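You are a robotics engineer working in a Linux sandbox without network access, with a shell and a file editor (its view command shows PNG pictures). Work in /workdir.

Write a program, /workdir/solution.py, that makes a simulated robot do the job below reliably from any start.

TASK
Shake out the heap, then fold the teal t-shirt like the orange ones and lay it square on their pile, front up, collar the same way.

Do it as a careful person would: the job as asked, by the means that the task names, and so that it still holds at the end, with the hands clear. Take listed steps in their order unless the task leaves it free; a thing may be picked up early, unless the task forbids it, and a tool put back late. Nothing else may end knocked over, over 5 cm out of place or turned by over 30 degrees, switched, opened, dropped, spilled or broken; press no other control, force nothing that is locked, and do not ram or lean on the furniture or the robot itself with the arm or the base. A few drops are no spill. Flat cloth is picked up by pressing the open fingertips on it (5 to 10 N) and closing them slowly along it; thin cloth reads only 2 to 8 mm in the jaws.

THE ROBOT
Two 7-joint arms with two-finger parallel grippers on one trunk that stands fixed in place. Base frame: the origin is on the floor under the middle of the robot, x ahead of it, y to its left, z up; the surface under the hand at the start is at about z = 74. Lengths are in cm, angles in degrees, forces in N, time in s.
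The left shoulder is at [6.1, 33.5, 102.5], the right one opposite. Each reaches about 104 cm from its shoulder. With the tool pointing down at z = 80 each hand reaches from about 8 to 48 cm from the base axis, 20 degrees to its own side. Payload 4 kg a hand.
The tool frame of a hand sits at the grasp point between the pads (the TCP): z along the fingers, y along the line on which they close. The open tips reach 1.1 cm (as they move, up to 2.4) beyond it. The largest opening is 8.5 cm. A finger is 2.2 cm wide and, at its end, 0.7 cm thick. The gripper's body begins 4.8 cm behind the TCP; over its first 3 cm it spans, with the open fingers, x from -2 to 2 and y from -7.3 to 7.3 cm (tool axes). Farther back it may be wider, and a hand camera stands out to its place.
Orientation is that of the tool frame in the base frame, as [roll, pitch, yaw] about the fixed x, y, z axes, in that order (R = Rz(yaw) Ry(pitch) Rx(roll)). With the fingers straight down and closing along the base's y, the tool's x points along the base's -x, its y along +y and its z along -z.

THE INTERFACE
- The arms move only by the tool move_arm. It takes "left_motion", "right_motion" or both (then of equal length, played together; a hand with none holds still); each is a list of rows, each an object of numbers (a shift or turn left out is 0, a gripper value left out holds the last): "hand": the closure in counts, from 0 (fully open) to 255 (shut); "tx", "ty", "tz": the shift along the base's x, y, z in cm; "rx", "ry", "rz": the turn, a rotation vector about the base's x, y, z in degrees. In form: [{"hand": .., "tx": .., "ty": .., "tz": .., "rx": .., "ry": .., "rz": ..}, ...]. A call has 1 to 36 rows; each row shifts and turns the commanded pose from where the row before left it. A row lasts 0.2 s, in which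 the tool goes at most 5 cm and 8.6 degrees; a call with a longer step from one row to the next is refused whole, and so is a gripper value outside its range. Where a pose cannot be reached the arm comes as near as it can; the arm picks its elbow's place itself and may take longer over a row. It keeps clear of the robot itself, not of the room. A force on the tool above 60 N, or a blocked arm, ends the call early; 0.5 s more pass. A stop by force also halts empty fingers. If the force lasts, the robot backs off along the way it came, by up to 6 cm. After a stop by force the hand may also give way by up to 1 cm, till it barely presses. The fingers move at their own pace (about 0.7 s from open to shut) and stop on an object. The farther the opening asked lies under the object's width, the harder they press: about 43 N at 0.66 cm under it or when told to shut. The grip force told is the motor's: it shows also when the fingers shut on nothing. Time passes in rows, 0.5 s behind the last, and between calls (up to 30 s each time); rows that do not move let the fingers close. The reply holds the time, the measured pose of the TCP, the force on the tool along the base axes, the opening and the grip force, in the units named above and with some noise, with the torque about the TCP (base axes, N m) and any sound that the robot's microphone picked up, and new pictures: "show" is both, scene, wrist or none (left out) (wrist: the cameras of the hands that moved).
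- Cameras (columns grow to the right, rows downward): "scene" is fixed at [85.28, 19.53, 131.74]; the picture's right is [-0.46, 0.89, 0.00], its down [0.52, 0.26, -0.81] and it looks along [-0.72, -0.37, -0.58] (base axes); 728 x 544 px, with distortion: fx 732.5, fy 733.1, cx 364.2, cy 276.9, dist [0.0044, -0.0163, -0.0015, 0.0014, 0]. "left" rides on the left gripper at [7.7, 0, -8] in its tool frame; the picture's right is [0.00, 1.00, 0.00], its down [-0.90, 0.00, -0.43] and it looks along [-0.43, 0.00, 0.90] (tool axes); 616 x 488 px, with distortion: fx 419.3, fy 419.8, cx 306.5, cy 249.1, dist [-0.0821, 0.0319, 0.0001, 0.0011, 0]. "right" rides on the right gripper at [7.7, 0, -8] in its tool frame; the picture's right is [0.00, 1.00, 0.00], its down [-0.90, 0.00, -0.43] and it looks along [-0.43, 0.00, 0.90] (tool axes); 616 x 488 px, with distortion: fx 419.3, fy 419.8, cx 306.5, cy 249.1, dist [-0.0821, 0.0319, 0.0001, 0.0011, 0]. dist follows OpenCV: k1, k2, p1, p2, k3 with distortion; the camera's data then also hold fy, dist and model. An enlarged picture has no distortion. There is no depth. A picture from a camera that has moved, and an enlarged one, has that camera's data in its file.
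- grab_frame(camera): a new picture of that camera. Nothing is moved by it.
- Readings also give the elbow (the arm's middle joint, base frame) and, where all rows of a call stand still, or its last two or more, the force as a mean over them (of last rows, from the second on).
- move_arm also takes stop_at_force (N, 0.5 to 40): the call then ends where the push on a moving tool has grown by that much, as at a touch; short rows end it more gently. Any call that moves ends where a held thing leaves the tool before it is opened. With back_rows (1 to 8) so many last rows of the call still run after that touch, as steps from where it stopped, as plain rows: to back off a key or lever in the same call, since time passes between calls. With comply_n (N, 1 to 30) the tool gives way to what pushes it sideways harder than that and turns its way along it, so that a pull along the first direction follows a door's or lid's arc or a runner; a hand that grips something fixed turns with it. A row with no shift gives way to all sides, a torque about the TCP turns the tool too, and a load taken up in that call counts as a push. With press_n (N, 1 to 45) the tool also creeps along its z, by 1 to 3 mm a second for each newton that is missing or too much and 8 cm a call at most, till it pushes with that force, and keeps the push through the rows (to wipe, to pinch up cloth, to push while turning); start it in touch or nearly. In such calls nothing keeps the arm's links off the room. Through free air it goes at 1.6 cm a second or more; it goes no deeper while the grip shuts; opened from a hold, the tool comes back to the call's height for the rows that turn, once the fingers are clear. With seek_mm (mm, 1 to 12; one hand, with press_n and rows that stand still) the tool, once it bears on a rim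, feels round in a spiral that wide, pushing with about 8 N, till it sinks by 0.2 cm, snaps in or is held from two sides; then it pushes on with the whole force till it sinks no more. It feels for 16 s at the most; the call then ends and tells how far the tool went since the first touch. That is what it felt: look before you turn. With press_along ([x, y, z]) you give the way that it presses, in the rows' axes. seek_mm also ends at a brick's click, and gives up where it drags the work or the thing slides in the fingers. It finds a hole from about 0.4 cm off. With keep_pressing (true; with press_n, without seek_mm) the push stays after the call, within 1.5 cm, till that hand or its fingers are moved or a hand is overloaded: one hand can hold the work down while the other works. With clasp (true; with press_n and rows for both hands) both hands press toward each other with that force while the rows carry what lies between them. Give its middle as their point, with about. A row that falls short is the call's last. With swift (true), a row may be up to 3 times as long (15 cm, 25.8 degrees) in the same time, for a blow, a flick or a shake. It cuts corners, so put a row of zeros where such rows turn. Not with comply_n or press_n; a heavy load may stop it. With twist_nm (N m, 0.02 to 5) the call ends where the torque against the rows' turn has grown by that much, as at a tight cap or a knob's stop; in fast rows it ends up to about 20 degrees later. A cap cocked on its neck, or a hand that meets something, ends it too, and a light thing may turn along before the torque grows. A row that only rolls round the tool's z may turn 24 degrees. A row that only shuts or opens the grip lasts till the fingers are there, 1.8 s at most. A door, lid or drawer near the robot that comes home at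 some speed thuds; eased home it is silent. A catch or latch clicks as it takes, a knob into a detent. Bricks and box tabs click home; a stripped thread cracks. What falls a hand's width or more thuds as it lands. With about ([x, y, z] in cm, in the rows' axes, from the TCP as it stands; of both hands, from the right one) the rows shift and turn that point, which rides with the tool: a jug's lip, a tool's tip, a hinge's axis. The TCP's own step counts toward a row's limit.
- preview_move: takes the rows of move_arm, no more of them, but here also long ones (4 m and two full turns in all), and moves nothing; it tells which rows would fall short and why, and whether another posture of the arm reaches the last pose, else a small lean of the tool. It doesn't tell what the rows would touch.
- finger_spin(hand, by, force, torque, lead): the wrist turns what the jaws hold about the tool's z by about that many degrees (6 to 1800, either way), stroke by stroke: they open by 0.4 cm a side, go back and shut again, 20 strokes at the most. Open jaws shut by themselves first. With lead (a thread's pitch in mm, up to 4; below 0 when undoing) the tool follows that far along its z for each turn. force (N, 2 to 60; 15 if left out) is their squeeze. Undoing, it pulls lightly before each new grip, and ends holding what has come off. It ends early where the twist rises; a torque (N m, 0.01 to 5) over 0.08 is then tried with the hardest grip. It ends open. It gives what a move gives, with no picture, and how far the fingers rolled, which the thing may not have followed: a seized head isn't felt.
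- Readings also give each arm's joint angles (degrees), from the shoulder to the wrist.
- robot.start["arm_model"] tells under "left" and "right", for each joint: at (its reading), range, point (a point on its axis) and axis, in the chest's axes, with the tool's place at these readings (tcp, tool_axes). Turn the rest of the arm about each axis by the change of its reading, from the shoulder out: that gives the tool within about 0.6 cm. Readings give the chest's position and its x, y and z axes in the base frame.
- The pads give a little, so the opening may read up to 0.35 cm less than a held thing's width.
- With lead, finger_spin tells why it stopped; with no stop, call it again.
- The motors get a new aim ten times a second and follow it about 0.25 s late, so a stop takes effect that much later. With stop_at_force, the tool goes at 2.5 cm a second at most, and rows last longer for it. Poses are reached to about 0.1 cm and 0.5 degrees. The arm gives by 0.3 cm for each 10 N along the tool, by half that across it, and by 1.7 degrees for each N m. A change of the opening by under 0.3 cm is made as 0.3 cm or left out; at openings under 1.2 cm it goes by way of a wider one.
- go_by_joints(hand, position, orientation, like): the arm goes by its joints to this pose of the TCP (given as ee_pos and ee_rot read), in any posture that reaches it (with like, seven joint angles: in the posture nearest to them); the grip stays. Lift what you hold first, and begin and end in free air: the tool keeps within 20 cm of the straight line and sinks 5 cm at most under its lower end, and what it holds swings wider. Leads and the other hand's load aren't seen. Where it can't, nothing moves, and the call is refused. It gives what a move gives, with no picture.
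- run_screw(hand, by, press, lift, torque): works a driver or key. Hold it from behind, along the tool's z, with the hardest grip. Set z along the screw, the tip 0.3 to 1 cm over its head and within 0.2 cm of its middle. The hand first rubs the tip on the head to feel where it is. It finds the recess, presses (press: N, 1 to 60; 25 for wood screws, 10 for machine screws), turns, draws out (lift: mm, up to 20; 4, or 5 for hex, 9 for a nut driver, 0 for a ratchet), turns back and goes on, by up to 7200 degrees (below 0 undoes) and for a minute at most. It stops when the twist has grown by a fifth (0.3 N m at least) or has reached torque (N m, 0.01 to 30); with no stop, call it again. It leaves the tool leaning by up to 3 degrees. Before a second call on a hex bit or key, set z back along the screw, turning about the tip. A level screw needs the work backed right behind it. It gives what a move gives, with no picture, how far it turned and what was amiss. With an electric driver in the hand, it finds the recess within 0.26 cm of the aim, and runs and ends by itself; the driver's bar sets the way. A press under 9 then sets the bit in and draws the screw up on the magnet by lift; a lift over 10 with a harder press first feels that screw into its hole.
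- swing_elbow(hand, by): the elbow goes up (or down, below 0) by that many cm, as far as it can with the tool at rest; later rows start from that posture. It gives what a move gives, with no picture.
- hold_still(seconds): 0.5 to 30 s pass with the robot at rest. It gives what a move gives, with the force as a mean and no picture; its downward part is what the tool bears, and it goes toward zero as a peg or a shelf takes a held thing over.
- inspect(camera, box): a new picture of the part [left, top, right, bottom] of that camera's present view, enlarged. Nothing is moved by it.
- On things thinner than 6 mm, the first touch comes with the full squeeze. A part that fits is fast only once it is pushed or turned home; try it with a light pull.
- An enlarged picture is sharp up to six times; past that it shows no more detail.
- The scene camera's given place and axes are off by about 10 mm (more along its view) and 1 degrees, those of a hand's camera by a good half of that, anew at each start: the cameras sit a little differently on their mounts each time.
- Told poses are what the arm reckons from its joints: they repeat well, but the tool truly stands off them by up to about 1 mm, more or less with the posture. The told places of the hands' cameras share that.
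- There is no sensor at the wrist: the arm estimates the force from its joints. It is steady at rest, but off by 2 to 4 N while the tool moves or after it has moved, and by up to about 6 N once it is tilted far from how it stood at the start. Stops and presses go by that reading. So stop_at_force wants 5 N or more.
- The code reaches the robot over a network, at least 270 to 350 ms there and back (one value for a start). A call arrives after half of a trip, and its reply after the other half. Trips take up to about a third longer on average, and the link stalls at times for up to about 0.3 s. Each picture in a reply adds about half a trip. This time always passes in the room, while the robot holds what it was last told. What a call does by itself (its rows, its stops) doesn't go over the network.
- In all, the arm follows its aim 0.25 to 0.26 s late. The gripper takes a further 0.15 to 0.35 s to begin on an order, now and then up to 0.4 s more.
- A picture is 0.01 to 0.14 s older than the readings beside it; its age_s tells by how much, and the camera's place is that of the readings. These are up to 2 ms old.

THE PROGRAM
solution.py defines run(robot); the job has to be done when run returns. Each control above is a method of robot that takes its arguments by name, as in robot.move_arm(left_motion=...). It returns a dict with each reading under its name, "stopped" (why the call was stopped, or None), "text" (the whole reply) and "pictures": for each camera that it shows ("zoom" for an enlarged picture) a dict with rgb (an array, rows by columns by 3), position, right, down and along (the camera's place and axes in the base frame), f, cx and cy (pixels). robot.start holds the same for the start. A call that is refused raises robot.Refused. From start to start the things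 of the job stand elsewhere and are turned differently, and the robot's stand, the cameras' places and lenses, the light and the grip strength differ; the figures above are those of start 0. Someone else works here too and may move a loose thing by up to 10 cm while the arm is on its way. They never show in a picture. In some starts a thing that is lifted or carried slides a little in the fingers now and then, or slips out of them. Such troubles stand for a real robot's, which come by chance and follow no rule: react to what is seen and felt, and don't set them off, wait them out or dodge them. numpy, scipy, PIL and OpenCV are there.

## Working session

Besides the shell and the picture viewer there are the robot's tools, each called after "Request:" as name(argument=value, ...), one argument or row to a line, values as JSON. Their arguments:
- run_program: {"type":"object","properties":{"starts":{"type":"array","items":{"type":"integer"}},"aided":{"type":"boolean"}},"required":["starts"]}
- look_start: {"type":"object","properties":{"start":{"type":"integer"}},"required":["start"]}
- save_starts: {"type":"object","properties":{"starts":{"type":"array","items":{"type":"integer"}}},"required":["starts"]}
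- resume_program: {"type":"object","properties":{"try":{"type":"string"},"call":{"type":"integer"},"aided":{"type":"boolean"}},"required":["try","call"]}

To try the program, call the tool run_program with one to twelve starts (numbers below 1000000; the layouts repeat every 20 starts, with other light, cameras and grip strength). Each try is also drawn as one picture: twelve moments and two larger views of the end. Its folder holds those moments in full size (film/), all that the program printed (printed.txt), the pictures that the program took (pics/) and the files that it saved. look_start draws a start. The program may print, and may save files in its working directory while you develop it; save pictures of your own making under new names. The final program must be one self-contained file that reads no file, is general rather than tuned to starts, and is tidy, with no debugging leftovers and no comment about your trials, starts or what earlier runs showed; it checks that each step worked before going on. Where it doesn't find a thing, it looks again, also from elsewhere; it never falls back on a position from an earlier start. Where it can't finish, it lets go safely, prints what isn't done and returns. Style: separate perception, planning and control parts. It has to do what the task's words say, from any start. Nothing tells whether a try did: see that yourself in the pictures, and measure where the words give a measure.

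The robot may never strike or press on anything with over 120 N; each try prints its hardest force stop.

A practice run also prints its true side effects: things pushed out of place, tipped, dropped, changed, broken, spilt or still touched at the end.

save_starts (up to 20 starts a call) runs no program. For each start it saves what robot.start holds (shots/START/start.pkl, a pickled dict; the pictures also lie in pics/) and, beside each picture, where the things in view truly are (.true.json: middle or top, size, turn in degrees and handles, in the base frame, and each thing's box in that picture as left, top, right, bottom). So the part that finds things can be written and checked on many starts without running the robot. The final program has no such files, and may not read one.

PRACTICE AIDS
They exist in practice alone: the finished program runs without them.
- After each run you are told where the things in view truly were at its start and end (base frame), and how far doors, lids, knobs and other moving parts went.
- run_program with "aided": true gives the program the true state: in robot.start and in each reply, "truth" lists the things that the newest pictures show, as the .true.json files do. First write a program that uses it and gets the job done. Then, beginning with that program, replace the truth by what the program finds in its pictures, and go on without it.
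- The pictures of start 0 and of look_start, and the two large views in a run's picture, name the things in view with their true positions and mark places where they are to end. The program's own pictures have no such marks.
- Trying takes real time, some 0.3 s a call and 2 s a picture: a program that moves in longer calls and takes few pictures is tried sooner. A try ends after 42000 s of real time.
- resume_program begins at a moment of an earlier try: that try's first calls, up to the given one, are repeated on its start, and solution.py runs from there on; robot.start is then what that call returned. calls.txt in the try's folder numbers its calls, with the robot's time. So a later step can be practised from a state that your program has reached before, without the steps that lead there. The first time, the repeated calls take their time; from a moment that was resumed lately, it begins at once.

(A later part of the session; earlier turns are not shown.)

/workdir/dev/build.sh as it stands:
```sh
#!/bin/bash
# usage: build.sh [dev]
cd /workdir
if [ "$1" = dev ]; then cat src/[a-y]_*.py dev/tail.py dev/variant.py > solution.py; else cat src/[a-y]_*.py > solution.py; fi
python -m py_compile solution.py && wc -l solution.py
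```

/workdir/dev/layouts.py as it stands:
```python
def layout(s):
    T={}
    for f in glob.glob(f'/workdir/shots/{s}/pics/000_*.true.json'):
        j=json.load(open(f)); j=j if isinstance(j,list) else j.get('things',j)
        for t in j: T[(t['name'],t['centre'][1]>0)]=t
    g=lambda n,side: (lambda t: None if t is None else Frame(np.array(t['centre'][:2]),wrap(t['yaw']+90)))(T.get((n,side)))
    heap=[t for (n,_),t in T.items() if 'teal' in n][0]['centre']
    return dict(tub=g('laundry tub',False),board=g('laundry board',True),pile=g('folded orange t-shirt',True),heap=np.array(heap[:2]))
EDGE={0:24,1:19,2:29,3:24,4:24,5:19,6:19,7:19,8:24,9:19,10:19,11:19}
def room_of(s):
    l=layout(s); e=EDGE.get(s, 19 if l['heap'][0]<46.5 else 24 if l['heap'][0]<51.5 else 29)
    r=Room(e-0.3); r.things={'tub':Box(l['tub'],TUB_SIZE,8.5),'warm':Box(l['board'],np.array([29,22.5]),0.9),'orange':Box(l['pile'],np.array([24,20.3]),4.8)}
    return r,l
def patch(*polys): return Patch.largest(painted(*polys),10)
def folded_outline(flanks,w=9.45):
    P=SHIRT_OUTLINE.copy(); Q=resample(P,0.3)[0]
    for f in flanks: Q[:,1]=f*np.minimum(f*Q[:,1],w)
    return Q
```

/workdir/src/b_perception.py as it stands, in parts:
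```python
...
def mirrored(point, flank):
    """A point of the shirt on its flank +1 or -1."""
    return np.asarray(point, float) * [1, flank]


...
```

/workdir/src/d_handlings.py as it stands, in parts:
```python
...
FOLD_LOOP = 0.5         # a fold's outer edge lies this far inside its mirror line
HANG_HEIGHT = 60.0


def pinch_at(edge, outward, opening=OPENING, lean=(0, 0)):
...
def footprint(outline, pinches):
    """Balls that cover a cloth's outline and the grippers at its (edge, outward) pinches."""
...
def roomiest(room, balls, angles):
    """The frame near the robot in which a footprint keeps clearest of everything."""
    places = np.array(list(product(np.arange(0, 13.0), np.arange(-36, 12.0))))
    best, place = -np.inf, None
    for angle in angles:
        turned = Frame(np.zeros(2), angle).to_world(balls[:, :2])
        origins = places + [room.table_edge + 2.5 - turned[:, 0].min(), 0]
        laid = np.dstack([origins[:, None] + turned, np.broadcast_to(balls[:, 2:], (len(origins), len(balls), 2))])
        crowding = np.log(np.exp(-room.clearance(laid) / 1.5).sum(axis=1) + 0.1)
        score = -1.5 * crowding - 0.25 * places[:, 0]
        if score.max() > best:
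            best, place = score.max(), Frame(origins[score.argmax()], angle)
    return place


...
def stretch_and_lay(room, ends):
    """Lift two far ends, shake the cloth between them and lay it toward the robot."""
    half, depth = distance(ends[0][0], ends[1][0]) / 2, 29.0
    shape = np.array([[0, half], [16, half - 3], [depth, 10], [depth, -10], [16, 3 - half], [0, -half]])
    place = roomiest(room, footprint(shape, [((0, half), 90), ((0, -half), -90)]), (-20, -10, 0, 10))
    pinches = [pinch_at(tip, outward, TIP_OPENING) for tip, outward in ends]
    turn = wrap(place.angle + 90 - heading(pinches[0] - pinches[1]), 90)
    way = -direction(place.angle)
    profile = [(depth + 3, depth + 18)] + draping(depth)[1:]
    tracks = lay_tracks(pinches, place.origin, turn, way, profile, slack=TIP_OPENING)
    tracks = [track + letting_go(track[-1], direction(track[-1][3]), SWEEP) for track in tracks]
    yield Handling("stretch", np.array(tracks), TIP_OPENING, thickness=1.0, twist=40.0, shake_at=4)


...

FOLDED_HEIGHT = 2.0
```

View /workdir/dev/v.png

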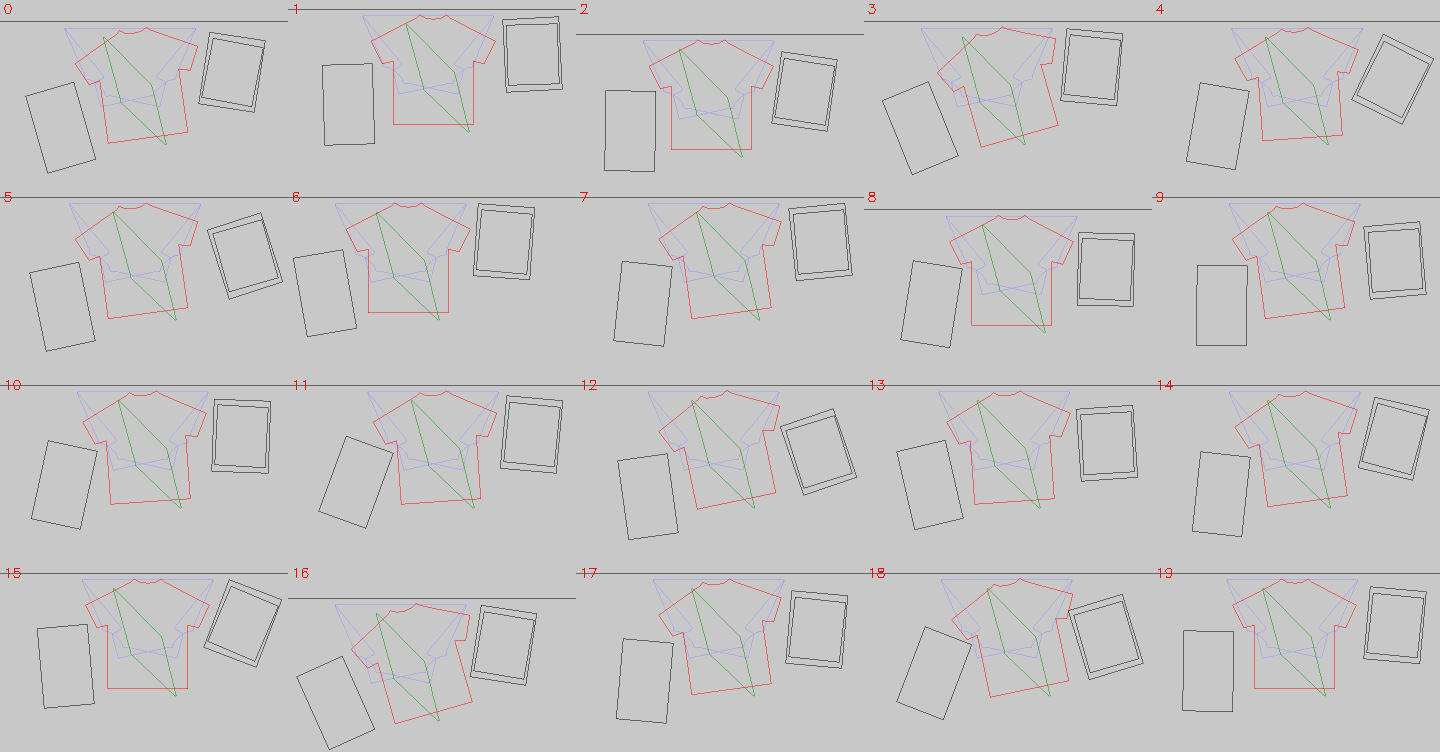

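```bash
cd /workdir; python - <<'EOF'
p='src/d_handlings.py'; s=open(p).read()
s=s.replace("""    place = roomiest(room, footprint(shape, [((0, half), 90), ((0, -half), -90)]), (-20, -10, 0, 10))
""","""    later = [(mirrored(spot, flank), outward * flank) for spot, outward in (((0, half), 90), ((26, 16), 65)) for flank in (1, -1)]
    place = roomiest(room, footprint(shape, later), (-20, -10, 0, 10, 20))
""")
s=s.replace("room.table_edge + 2.5 - turned","room.table_edge + 3.5 - turned")
s=s.replace("\n\nFOLDED_HEIGHT = 2.0\n","")
s=s.replace("HANG_HEIGHT = 60.0\n","HANG_HEIGHT = 60.0\nFOLDED_HEIGHT = 2.0\n")
open(p,'w').write(s)
EOF
dev/build.sh dev; for s in 0 1 2 3; do (timeout 280 python dev/flow.py $s > /tmp/f$s.txt 2>&1 &) ; [ $((s%2)) = 1 ] && sleep 45; done; for s in 0 1 2 3; do echo == $s; grep -v "^   t=\|^LOOK" /tmp/f$s.txt | cut -c1-230 | head -24; done
```

```text
1262 solution.py
== 0
   fit 38 share 0.13 extra 2 frame [ 48.9 -18. ] 60
   no plan <genexpr>
DO shake out {'left': ([45.8, 3.2, 76.3, 17.9, 0.0, 0.0], [31.9, -18.0, 78.3, -60.0, 0.0, 0.0])}
DO stretch {'right': ([32.0, -18.1, 76.3, -57.7, 0.0, 0.0], [27.5, -27.7, 77.3, 2.0, -8.0, 0.0]), 'left': ([72.4, 5.6, 76.3, -57.3, 2.0, -2.0], [27.2, 15.7, 77.3, 2.5, 0.0, 0.0])}
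   fit 155 share 0.61 extra 2 frame [51.1  8. ] -141
DO lay open {'left': ([53.7, -17.7, 76.3, -154.4, 0.0, 0.0], [38.4, 14.2, 77.3, -5.8, 0.0, 0.0]), 'right': ([28.6, -29.7, 76.3, -143.6, -8.0, -4.0], [66.2, 11.1, 77.3, -5.8, 6.0, 6.0])}
   fit 240 share 1.0 extra 1 frame [26.9 -6.8] 8
DO fold a flank {'left': ([44.2, -26.2, 76.3, 7.8, 2.0, 0.0], [41.6, -6.1, 77.8, 7.8, 4.7, -34.7]), 'right': ([70.5, -15.7, 76.3, 7.8, 0.0, 0.0], [69.3, -9.2, 77.8, 7.8, 10.7, -32.7])}
   edge -1 [9.6 9.5 9.5 9.5 9.5 9.4 9.4 9.4 9.5 9.5 9.4]
DO fold a flank {'right': ([38.8, 14.4, 76.3, 7.8, 0.0, 0.0], [41.5, -5.6, 77.8, 7.8, -4.7, 34.7]), 'left': ([66.8, 11.4, 76.3, 7.8, 0.0, 0.0], [67.2, 5.2, 78.0, 7.8, 7.3, 24.7])}
   edge 1 [9.6 9.6 9.6 9.6 9.5 9.5 9.5 9.5 9.5 9.5 9.5]
   edge -1 [9.5 9.5 9.6 9.6 9.4 9.5 9.5 9.5 9.4 9.5 9.4]
DO fold in half {'left': ([29.3, 0.8, 76.3, -82.2, 0.0, 0.0], [60.9, 5.1, 78.5, -82.2, 0.0, 0.0]), 'right': ([31.1, -13.5, 76.3, 97.8, 0.0, 0.0], [63.1, -9.1, 78.5, 97.8, 0.0, 0.0])}
DO carry to the pile {'left': ([50.0, 3.2, 76.3, -82.2, 0.0, 0.0], [39.2, 40.8, 82.9, -101.1, 0.0, 0.0]), 'right': ([51.7, -10.3, 76.3, 97.8, 0.0, 0.0], [36.5, 27.5, 82.9, 78.9, 0.0, 0.0])}
                                                                                                                                                                                                                                      
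== 1
   fit 37 share 0.12 extra 1 frame [ 43.9 -10.8] 58
   no plan <genexpr>
DO shake out {'left': ([41.0, 10.9, 76.3, 19.8, 0.0, 0.0], [26.9, -12.0, 78.3, -60.0, 0.0, 0.0])}
DO stretch {'right': ([27.0, -12.1, 76.3, -58.1, 0.0, 0.0], [22.7, -24.6, 77.2, 1.8, -12.0, -8.0]), 'left': ([67.8, 11.6, 76.3, -60.2, 0.0, 0.0], [22.4, 18.7, 77.3, -0.4, -6.0, 6.0])}
   fit 156 share 0.61 extra 2 frame [46.1 11. ] -141
DO lay open {'left': ([48.7, -14.7, 76.3, -154.5, 0.0, 0.0], [35.6, 17.4, 77.3, -13.8, 0.0, 0.0]), 'right': ([23.8, -26.6, 76.2, 25.5, -14.0, -6.0], [62.9, 10.6, 77.3, 166.2, 2.0, 2.0])}
   fit 241 share 1.0 extra 1 frame [21.3 -1.8] 0
DO lay open {'right': ([35.6, 19.6, 76.3, -14.0, 0.0, 0.0], [35.6, -21.4, 77.3, 13.8, 0.0, 0.0]), 'left': ([63.0, 12.8, 76.3, -14.0, 0.0, 0.0], [62.8, -14.5, 77.3, 13.8, 4.0, -6.0])}
   fit 240 share 1.0 extra 1 frame [21.3 -2.1] 0
DO fold a flank {'left': ([35.9, -23.6, 76.3, -179.7, 0.0, 0.0], [35.8, -4.7, 78.2, -179.7, 0.0, 0.0]), 'right': ([63.3, -16.5, 76.3, 0.3, 0.0, 0.0], [63.3, -11.5, 78.2, 0.3, 0.0, 0.0])}
   edge -1 [9.5 9.5 9.3 9.3 9.4 9.4 9.4 9.4 9.4 9.4 9.4]
DO fold a flank {'right': ([35.9, 17.4, 76.3, 0.2, 0.0, 0.0], [35.9, -1.3, 78.2, 0.2, 0.0, 0.0]), 'left': ([63.2, 10.7, 76.3, 0.2, 0.0, 0.0], [63.2, 5.5, 78.2, 0.2, 0.0, 0.0])}
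   edge 1 [9.5 9.5 9.5 9.5 9.4 9.4 9.4 9.4 9.3 9.3 9.5]
   edge -1 [9.3 9.3 9.4 9.4 9.4 9.4 9.4 9.5 9.5 9.5 9.5]
DO fold in half {'left': ([24.6, 5.1, 76.3, -89.6, 0.0, 0.0], [56.7, 5.3, 78.5, -89.6, 0.0, 0.0]), 'right': ([24.8, -9.3, 76.3, 90.4, 0.0, 0.0], [56.7, -9.1, 78.5, 90.4, 0.0, 0.0])}
DO carry to the pile {'left': ([45.4, 4.8, 76.3, -90.0, 0.0, 0.0], [30.2, 44.4, 82.9, -87.8, 0.0, 0.0]), 'right': ([45.4, -8.8, 76.3, 90.0, 0.0, 0.0], [30.8, 30.8, 82.9, 92.2, 0.0, 0.0])}
                                                                                                                                                                                                                                      
== 2
   fit 37 share 0.12 extra 1 frame [ 54.4 -15.8] 60
   no plan <genexpr>
DO shake out {'left': ([51.2, 5.3, 76.3, 18.5, 0.0, 0.0], [36.9, -18.0, 78.3, -60.0, 0.0, 0.0])}
DO stretch {'right': ([36.8, -18.1, 76.3, -57.8, 0.0, 0.0], [32.2, -27.9, 77.3, 2.0, 0.0, 0.0]), 'left': ([77.2, 6.0, 76.3, -55.8, 8.0, -8.0], [32.2, 15.9, 77.3, 3.9, 0.0, 0.0])}
   fit 155 share 0.6 extra 4 frame [ 56.1 -19.9] 141
DO lay open {'right': ([58.8, 5.9, 76.3, 154.5, 0.0, 0.0], [45.6, -25.4, 77.3, 13.8, 0.0, 0.0]), 'left': ([33.4, 18.1, 76.3, -25.5, 0.0, 0.0], [72.2, -18.0, 77.1, -166.2, 18.0, -18.0])}
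   fit 240 share 1.0 extra 1 frame [31.3 -6.1] 0
DO fold a flank {'left': ([45.8, -27.5, 76.3, 0.2, 4.0, -2.0], [45.9, -7.4, 77.8, 0.2, 0.1, -35.0]), 'right': ([73.2, -20.8, 76.3, 0.2, 0.0, 0.0], [72.8, -14.2, 77.9, 0.2, 10.1, -29.0])}
   edge -1 [9.3 9.3 9.3 9.3 9.4 9.4 9.4 9.4 9.4 9.4 9.4]
DO fold a flank {'left': ([45.8, 13.4, 76.3, 0.2, 0.0, 0.0], [45.9, -6.6, 77.8, 0.2, -0.1, 35.0]), 'right': ([72.6, 6.6, 76.2, 0.2, 14.0, 2.0], [73.2, 0.3, 77.8, 0.2, -0.1, 35.0])}
   edge 1 [9.5 9.5 9.5 9.5 9.5 9.5 9.4 9.4 9.4 9.4 9.4]
   edge -1 [9.5 9.5 9.5 9.3 9.3 9.4 9.4 9.4 9.4 9.4 9.4]
DO fold in half {'left': ([34.5, 1.1, 76.3, -89.8, 0.0, 0.0], [66.7, 1.2, 78.5, -89.8, 0.0, 0.0]), 'right': ([34.7, -13.3, 76.3, 90.2, 0.0, 0.0], [66.7, -13.2, 78.5, 90.2, 0.0, 0.0])}
DO carry to the pile {'left': ([55.4, 0.8, 76.3, -90.0, 0.0, 0.0], [46.6, 39.2, 82.9, -99.0, 0.0, 0.0]), 'right': ([55.4, -12.8, 76.3, 90.0, 0.0, 0.0], [44.5, 25.7, 82.9, 81.0, 0.0, 2.0])}
                                                                                                                                                                                                                                      
== 3
   fit 38 share 0.13 extra 1 frame [ 49.2 -15.8] 60
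   no plan <genexpr>
DO shake out {'right': ([51.5, -13.4, 76.3, 23.2, 0.0, 0.0], [31.9, -19.0, 78.3, -60.0, 0.0, 0.0])}
DO stretch {'right': ([32.0, -19.1, 76.3, -57.5, 0.0, 0.0], [35.8, -30.5, 77.3, 12.2, 0.0, 0.0]), 'left': ([72.6, 4.8, 76.3, -58.0, 2.0, -4.0], [28.2, 12.5, 77.3, 11.7, 0.0, 0.0])}
   fit 156 share 0.61 extra 1 frame [ 58.  -18.5] 151
DO lay open {'right': ([56.1, 7.2, 76.3, 164.4, 0.0, 0.0], [46.7, -24.9, 77.3, 29.8, 0.0, 0.0]), 'left': ([29.1, 14.8, 76.3, -15.6, 0.0, 0.0], [70.7, -10.5, 77.2, -150.2, 10.0, -10.0])}
   fit 240 share 1.0 extra 2 frame [ 27.6 -10.3] 16
DO lay open {'right': ([35.4, 14.4, 76.3, 2.3, 0.0, 0.0], [46.7, -24.9, 77.3, 29.8, 0.0, 0.0]), 'left': ([63.5, 15.5, 76.3, 2.3, 0.0, 0.0], [70.7, -10.6, 77.2, 29.8, 12.0, -8.0])}
   fit 240 share 1.0 extra 1 frame [ 27.6 -10.2] 16
DO fold a flank {'right': ([47.7, -26.8, 76.3, 16.2, 0.0, 0.0], [42.4, -8.6, 78.2, 16.2, 0.0, 0.0]), 'left': ([71.1, -12.7, 76.1, 16.2, 24.0, 2.0], [70.2, -7.5, 78.2, 16.2, 10.0, -4.0])}
   edge -1 [9.5 9.5 9.5 9.5 9.5 9.5 9.5 9.5 9.5 9.4 9.4]
DO fold a flank {'right': ([36.3, 12.6, 76.3, 16.1, 0.0, 0.0], [41.6, -5.7, 78.2, 16.1, 0.0, 0.0]), 'left': ([64.4, 13.6, 76.3, 16.1, 0.0, 0.0], [65.9, 8.5, 78.2, 16.1, 0.0, 0.0])}
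   edge 1 [9.6 9.5 9.6 9.6 9.6 9.5 9.6 9.5 9.5 9.5 9.5]
   edge -1 [9.5 9.4 9.4 9.4 9.4 9.4 9.4 9.4 9.4 9.4 9.4]
DO fold in half {'left': ([28.9, -2.4, 76.3, -73.8, 0.0, 0.0], [59.6, 6.5, 78.5, -73.8, 0.0, 0.0]), 'right': ([32.9, -16.2, 76.3, 106.2, 0.0, 0.0], [63.7, -7.3, 78.5, 106.2, 0.0, 0.0])}
DO carry to the pile {'left': ([48.9, 3.0, 76.3, -73.7, 0.0, 0.0], [36.3, 38.7, 82.9, -96.1, 0.0, 0.0]), 'right': ([52.7, -10.0, 76.3, 106.3, 0.0, 0.0], [34.9, 25.2, 82.9, 83.9, 0.0, 0.0])}
                                                                                                                                                                                                                                      
```

Request:
run_program(
  starts=[0,1,2,3,4,5,6,7,8,9,10,11],
  aided=true,
)

```text
start 0: the program ran to its end; ended at 353 s after 108 calls; force stops 0; side effects: none; picture: runs/006_start0/film.png
truly, at the start (base frame, cm): teal t-shirt middle [48.5, -6.3, 77.4], its own corners (two of the hem, then the upper outer ends) [[47.8, -10.7, 74.1], [45.8, -5.7, 74.2], [47.6, 5.3, 74.1], [54.3, -10.3, 74.1]], the middle of its top edge [48.6, -3.4, 79.7], 18% lying open; folded orange t-shirt middle [43.3, 32.3, 78.0], turned -98.0 degrees; folded orange t-shirt middle [43.9, 32.9, 75.9], turned -101.0 degrees; laundry board middle [43.8, 32.7, 74.4], turned -99.0 degrees; laundry tub middle [66.0, -35.8, 78.2], turned -74.0 degrees
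truly, at the end (base frame, cm): teal t-shirt middle [59.7, 18.9, 76.8], its own corners (two of the hem, then the upper outer ends) [[61.9, 6.0, 74.2], [65.4, 15.0, 74.2], [56.5, 25.2, 75.8], [51.7, 18.3, 74.1]], the middle of its top edge [58.5, 26.6, 77.5], 21% lying open

start 1: the program ran to its end; ended at 470 s after 173 calls; force stops 0; side effects: none; picture: runs/006_start1/film.png
truly, at the start (base frame, cm): teal t-shirt middle [43.5, 1.3, 77.4], its own corners (two of the hem, then the upper outer ends) [[44.2, 5.7, 74.1], [46.2, 0.7, 74.2], [44.5, -10.2, 74.1], [37.7, 5.3, 74.1]], the middle of its top edge [43.4, -1.6, 79.7], 19% lying open; folded orange t-shirt middle [36.2, 37.2, 78.0], turned -85.0 degrees; laundry tub middle [56.7, -35.9, 78.2], turned -88.0 degrees; folded orange t-shirt middle [36.7, 37.8, 75.9], turned -88.0 degrees; laundry board middle [36.7, 37.7, 74.4], turned -87.0 degrees
truly, at the end (base frame, cm): teal t-shirt middle [44.4, 0.7, 76.8], its own corners (two of the hem, then the upper outer ends) [[45.4, 5.2, 74.1], [47.2, 0.1, 74.2], [45.3, -11.5, 74.4], [39.3, 4.3, 74.1]], the middle of its top edge [43.5, -3.8, 77.8], 19% lying open

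start 2: the program ran to its end; ended at 480 s after 191 calls; force stops 0; side effects: none; picture: runs/006_start2/film.png
truly, at the start (base frame, cm): teal t-shirt middle [53.8, -4.1, 77.2], its own corners (two of the hem, then the upper outer ends) [[45.9, -4.5, 74.1], [53.1, -3.7, 74.1], [58.7, -13.9, 74.1], [48.3, 3.6, 74.1]], the middle of its top edge [62.2, -6.3, 74.5], 21% lying open; folded orange t-shirt middle [51.0, 30.9, 78.0], turned -97.0 degrees; laundry tub middle [67.3, -38.4, 78.2], turned -91.0 degrees; folded orange t-shirt middle [51.6, 31.4, 75.9], turned -99.0 degrees; laundry board middle [51.5, 31.3, 74.4], turned -98.0 degrees
truly, at the end (base frame, cm): teal t-shirt middle [53.8, -4.1, 77.2], its own corners (two of the hem, then the upper outer ends) [[45.9, -4.5, 74.1], [53.1, -3.7, 74.1], [58.7, -13.9, 74.1], [48.3, 3.6, 74.1]], the middle of its top edge [62.2, -6.3, 74.5], 21% lying open

start 3: the program ran to its end; ended at 475 s after 185 calls; force stops 0; side effects: none; picture: runs/006_start3/film.png
truly, at the start (base frame, cm): teal t-shirt middle [48.8, -4.1, 77.2], its own corners (two of the hem, then the upper outer ends) [[40.9, -4.5, 74.1], [48.1, -3.7, 74.1], [53.7, -13.9, 74.1], [43.3, 3.6, 74.1]], the middle of its top edge [57.2, -6.3, 74.5], 21% lying open; laundry tub middle [66.2, -37.6, 78.2], turned -68.0 degrees; folded orange t-shirt middle [41.2, 30.6, 78.0], turned -93.0 degrees; folded orange t-shirt middle [41.8, 31.2, 75.9], turned -96.0 degrees; laundry board middle [41.8, 31.0, 74.4], turned -95.0 degrees
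truly, at the end (base frame, cm): teal t-shirt middle [48.8, -4.1, 77.2], its own corners (two of the hem, then the upper outer ends) [[40.9, -4.5, 74.1], [48.1, -3.7, 74.1], [53.7, -13.9, 74.1], [43.3, 3.6, 74.1]], the middle of its top edge [57.2, -6.3, 74.5], 21% lying open

start 4: the program ran to its end; ended at 387 s after 128 calls; force stops 0; side effects: none; picture: runs/006_start4/film.png
truly, at the start (base frame, cm): teal t-shirt middle [48.5, -1.3, 77.4], its own corners (two of the hem, then the upper outer ends) [[47.8, -5.7, 74.1], [45.8, -0.7, 74.2], [47.5, 10.3, 74.1], [54.3, -5.2, 74.1]], the middle of its top edge [48.6, 1.6, 79.7], 18% lying open; folded orange t-shirt middle [45.9, 36.0, 78.0], turned -115.0 degrees; folded orange t-shirt middle [46.7, 36.3, 75.9], turned -117.0 degrees; laundry board middle [46.6, 36.2, 74.4], turned -116.0 degrees; laundry tub middle [65.4, -33.8, 78.2], turned -100.0 degrees
truly, at the end (base frame, cm): teal t-shirt middle [52.8, 0.1, 75.6], its own corners (two of the hem, then the upper outer ends) [[56.1, -6.0, 74.2], [32.1, -14.5, 74.5], [57.7, 8.1, 77.5], [62.8, 4.8, 74.1]], the middle of its top edge [70.0, 2.9, 74.6], 34% lying open

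start 5: the program ran to its end; ended at 483 s after 155 calls; force stops 0; side effects: none; picture: runs/006_start5/film.png
truly, at the start (base frame, cm): teal t-shirt middle [43.2, -0.9, 77.2], its own corners (two of the hem, then the upper outer ends) [[51.1, -0.4, 74.1], [43.9, -1.3, 74.1], [38.3, 8.9, 74.1], [48.7, -8.6, 74.1]], the middle of its top edge [34.8, 1.3, 74.5], 21% lying open; laundry tub middle [62.4, -35.1, 78.2], turned -78.0 degrees; folded orange t-shirt middle [41.7, 37.3, 78.0], turned -71.0 degrees; folded orange t-shirt middle [42.0, 38.1, 75.9], turned -74.0 degrees; laundry board middle [42.1, 37.9, 74.4], turned -72.0 degrees
truly, at the end (base frame, cm): teal t-shirt middle [43.2, -0.9, 77.2], its own corners (two of the hem, then the upper outer ends) [[51.1, -0.5, 74.1], [43.9, -1.2, 74.1], [38.3, 8.9, 74.1], [48.7, -8.6, 74.1]], the middle of its top edge [34.8, 1.4, 74.5], 21% lying open

start 6: the program ran to its end; ended at 471 s after 197 calls; force stops 0; side effects: none; picture: runs/006_start6/film.png
truly, at the start (base frame, cm): teal t-shirt middle [43.5, -8.7, 77.4], its own corners (two of the hem, then the upper outer ends) [[44.2, -4.3, 74.1], [46.2, -9.3, 74.2], [44.4, -20.3, 74.1], [37.7, -4.7, 74.1]], the middle of its top edge [43.4, -11.6, 79.7], 19% lying open; laundry tub middle [57.0, -45.3, 78.2], turned -80.0 degrees; folded orange t-shirt middle [35.9, 25.8, 78.0], turned -92.0 degrees; folded orange t-shirt middle [36.5, 26.4, 75.9], turned -95.0 degrees; laundry board middle [36.4, 26.3, 74.4], turned -94.0 degrees
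truly, at the end (base frame, cm): teal t-shirt middle [43.4, -8.9, 77.1], its own corners (two of the hem, then the upper outer ends) [[44.2, -4.3, 74.1], [46.2, -9.3, 74.2], [44.2, -21.1, 74.5], [37.7, -4.7, 74.1]], the middle of its top edge [43.1, -12.7, 78.4], 19% lying open

start 7: the program ran to its end; ended at 488 s after 161 calls; force stops 0; side effects: none; picture: runs/006_start7/film.png
truly, at the start (base frame, cm): teal t-shirt middle [43.8, 0.9, 77.2], its own corners (two of the hem, then the upper outer ends) [[35.9, 0.5, 74.1], [43.1, 1.3, 74.1], [48.7, -8.9, 74.1], [38.3, 8.6, 74.1]], the middle of its top edge [52.2, -1.3, 74.5], 21% lying open; folded orange t-shirt middle [36.0, 37.2, 78.0], turned -83.0 degrees; folded orange t-shirt middle [36.5, 37.9, 75.9], turned -85.0 degrees; laundry tub middle [61.2, -33.3, 78.2], turned -96.0 degrees; laundry board middle [36.5, 37.7, 74.4], turned -84.0 degrees
truly, at the end (base frame, cm): teal t-shirt middle [43.8, 0.9, 77.2], its own corners (two of the hem, then the upper outer ends) [[35.9, 0.5, 74.1], [43.1, 1.3, 74.1], [48.7, -8.9, 74.1], [38.3, 8.6, 74.1]], the middle of its top edge [52.2, -1.3, 74.5], 21% lying open

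start 8: the program ran to its end; ended at 491 s after 161 calls; force stops 0; side effects: none; picture: runs/006_start8/film.png
truly, at the start (base frame, cm): teal t-shirt middle [48.2, -0.9, 77.2], its own corners (two of the hem, then the upper outer ends) [[56.1, -0.4, 74.1], [48.9, -1.3, 74.1], [43.3, 8.9, 74.1], [53.7, -8.6, 74.1]], the middle of its top edge [39.8, 1.3, 74.5], 21% lying open; folded orange t-shirt middle [47.0, 36.2, 78.0], turned -90.0 degrees; folded orange t-shirt middle [47.5, 36.8, 75.9], turned -93.0 degrees; laundry board middle [47.5, 36.7, 74.4], turned -91.0 degrees; laundry tub middle [61.4, -33.1, 78.2], turned -99.0 degrees
truly, at the end (base frame, cm): teal t-shirt middle [48.2, -0.9, 77.2], its own corners (two of the hem, then the upper outer ends) [[56.1, -0.4, 74.1], [48.9, -1.2, 74.1], [43.3, 8.9, 74.1], [53.7, -8.6, 74.1]], the middle of its top edge [39.8, 1.4, 74.5], 21% lying open

start 9: the program ran to its end; ended at 477 s after 179 calls; force stops 0; side effects: none; picture: runs/006_start9/film.png
truly, at the start (base frame, cm): teal t-shirt middle [43.5, 1.3, 77.4], its own corners (two of the hem, then the upper outer ends) [[44.2, 5.7, 74.1], [46.2, 0.7, 74.2], [44.4, -10.3, 74.1], [37.7, 5.3, 74.1]], the middle of its top edge [43.4, -1.6, 79.7], 19% lying open; folded orange t-shirt middle [43.4, 36.6, 78.0], turned -83.0 degrees; folded orange t-shirt middle [43.9, 37.3, 75.9], turned -86.0 degrees; laundry board middle [43.9, 37.1, 74.4], turned -85.0 degrees; laundry tub middle [61.9, -32.2, 78.2], turned -91.0 degrees
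truly, at the end (base frame, cm): teal t-shirt middle [43.7, 1.0, 76.7], its own corners (two of the hem, then the upper outer ends) [[44.8, 5.5, 74.1], [46.6, 0.4, 74.2], [44.8, -11.1, 74.2], [38.3, 5.1, 74.1]], the middle of its top edge [42.6, -2.9, 78.1], 19% lying open

start 10: the program ran to its end; ended at 426 s after 135 calls; force stops 0; side effects: none; picture: runs/006_start10/film.png
truly, at the start (base frame, cm): teal t-shirt middle [43.5, -1.3, 77.4], its own corners (two of the hem, then the upper outer ends) [[42.8, -5.7, 74.1], [40.8, -0.7, 74.2], [42.5, 10.3, 74.1], [49.3, -5.2, 74.1]], the middle of its top edge [43.6, 1.6, 79.7], 18% lying open; folded orange t-shirt middle [38.4, 35.9, 78.0], turned -91.0 degrees; folded orange t-shirt middle [39.0, 36.5, 75.9], turned -93.0 degrees; laundry board middle [39.0, 36.4, 74.4], turned -92.0 degrees; laundry tub middle [58.5, -34.4, 78.2], turned -102.0 degrees
truly, at the end (base frame, cm): teal t-shirt middle [44.1, -2.2, 74.7], its own corners (two of the hem, then the upper outer ends) [[62.5, -0.8, 75.4], [59.5, -18.0, 75.4], [33.4, -24.6, 74.8], [38.1, 23.2, 74.9]], the middle of its top edge [25.7, 0.2, 74.2], 79% lying open

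start 11: the program ran to its end; ended at 465 s after 185 calls; force stops 0; side effects: none; picture: runs/006_start11/film.png
truly, at the start (base frame, cm): teal t-shirt middle [43.5, -1.3, 77.4], its own corners (two of the hem, then the upper outer ends) [[42.8, -5.7, 74.1], [40.8, -0.7, 74.2], [42.5, 10.3, 74.1], [49.3, -5.2, 74.1]], the middle of its top edge [43.6, 1.6, 79.7], 18% lying open; folded orange t-shirt middle [37.7, 36.9, 78.0], turned -94.0 degrees; laundry tub middle [57.4, -32.9, 78.2], turned -110.0 degrees; folded orange t-shirt middle [38.3, 37.5, 75.9], turned -96.0 degrees; laundry board middle [38.3, 37.3, 74.4], turned -95.0 degrees
truly, at the end (base frame, cm): teal t-shirt middle [42.3, -1.2, 76.8], its own corners (two of the hem, then the upper outer ends) [[40.9, -5.9, 74.1], [39.7, -0.6, 74.2], [42.4, 10.9, 74.3], [47.2, -6.2, 74.1]], the middle of its top edge [43.1, 2.9, 77.6], 20% lying open
```

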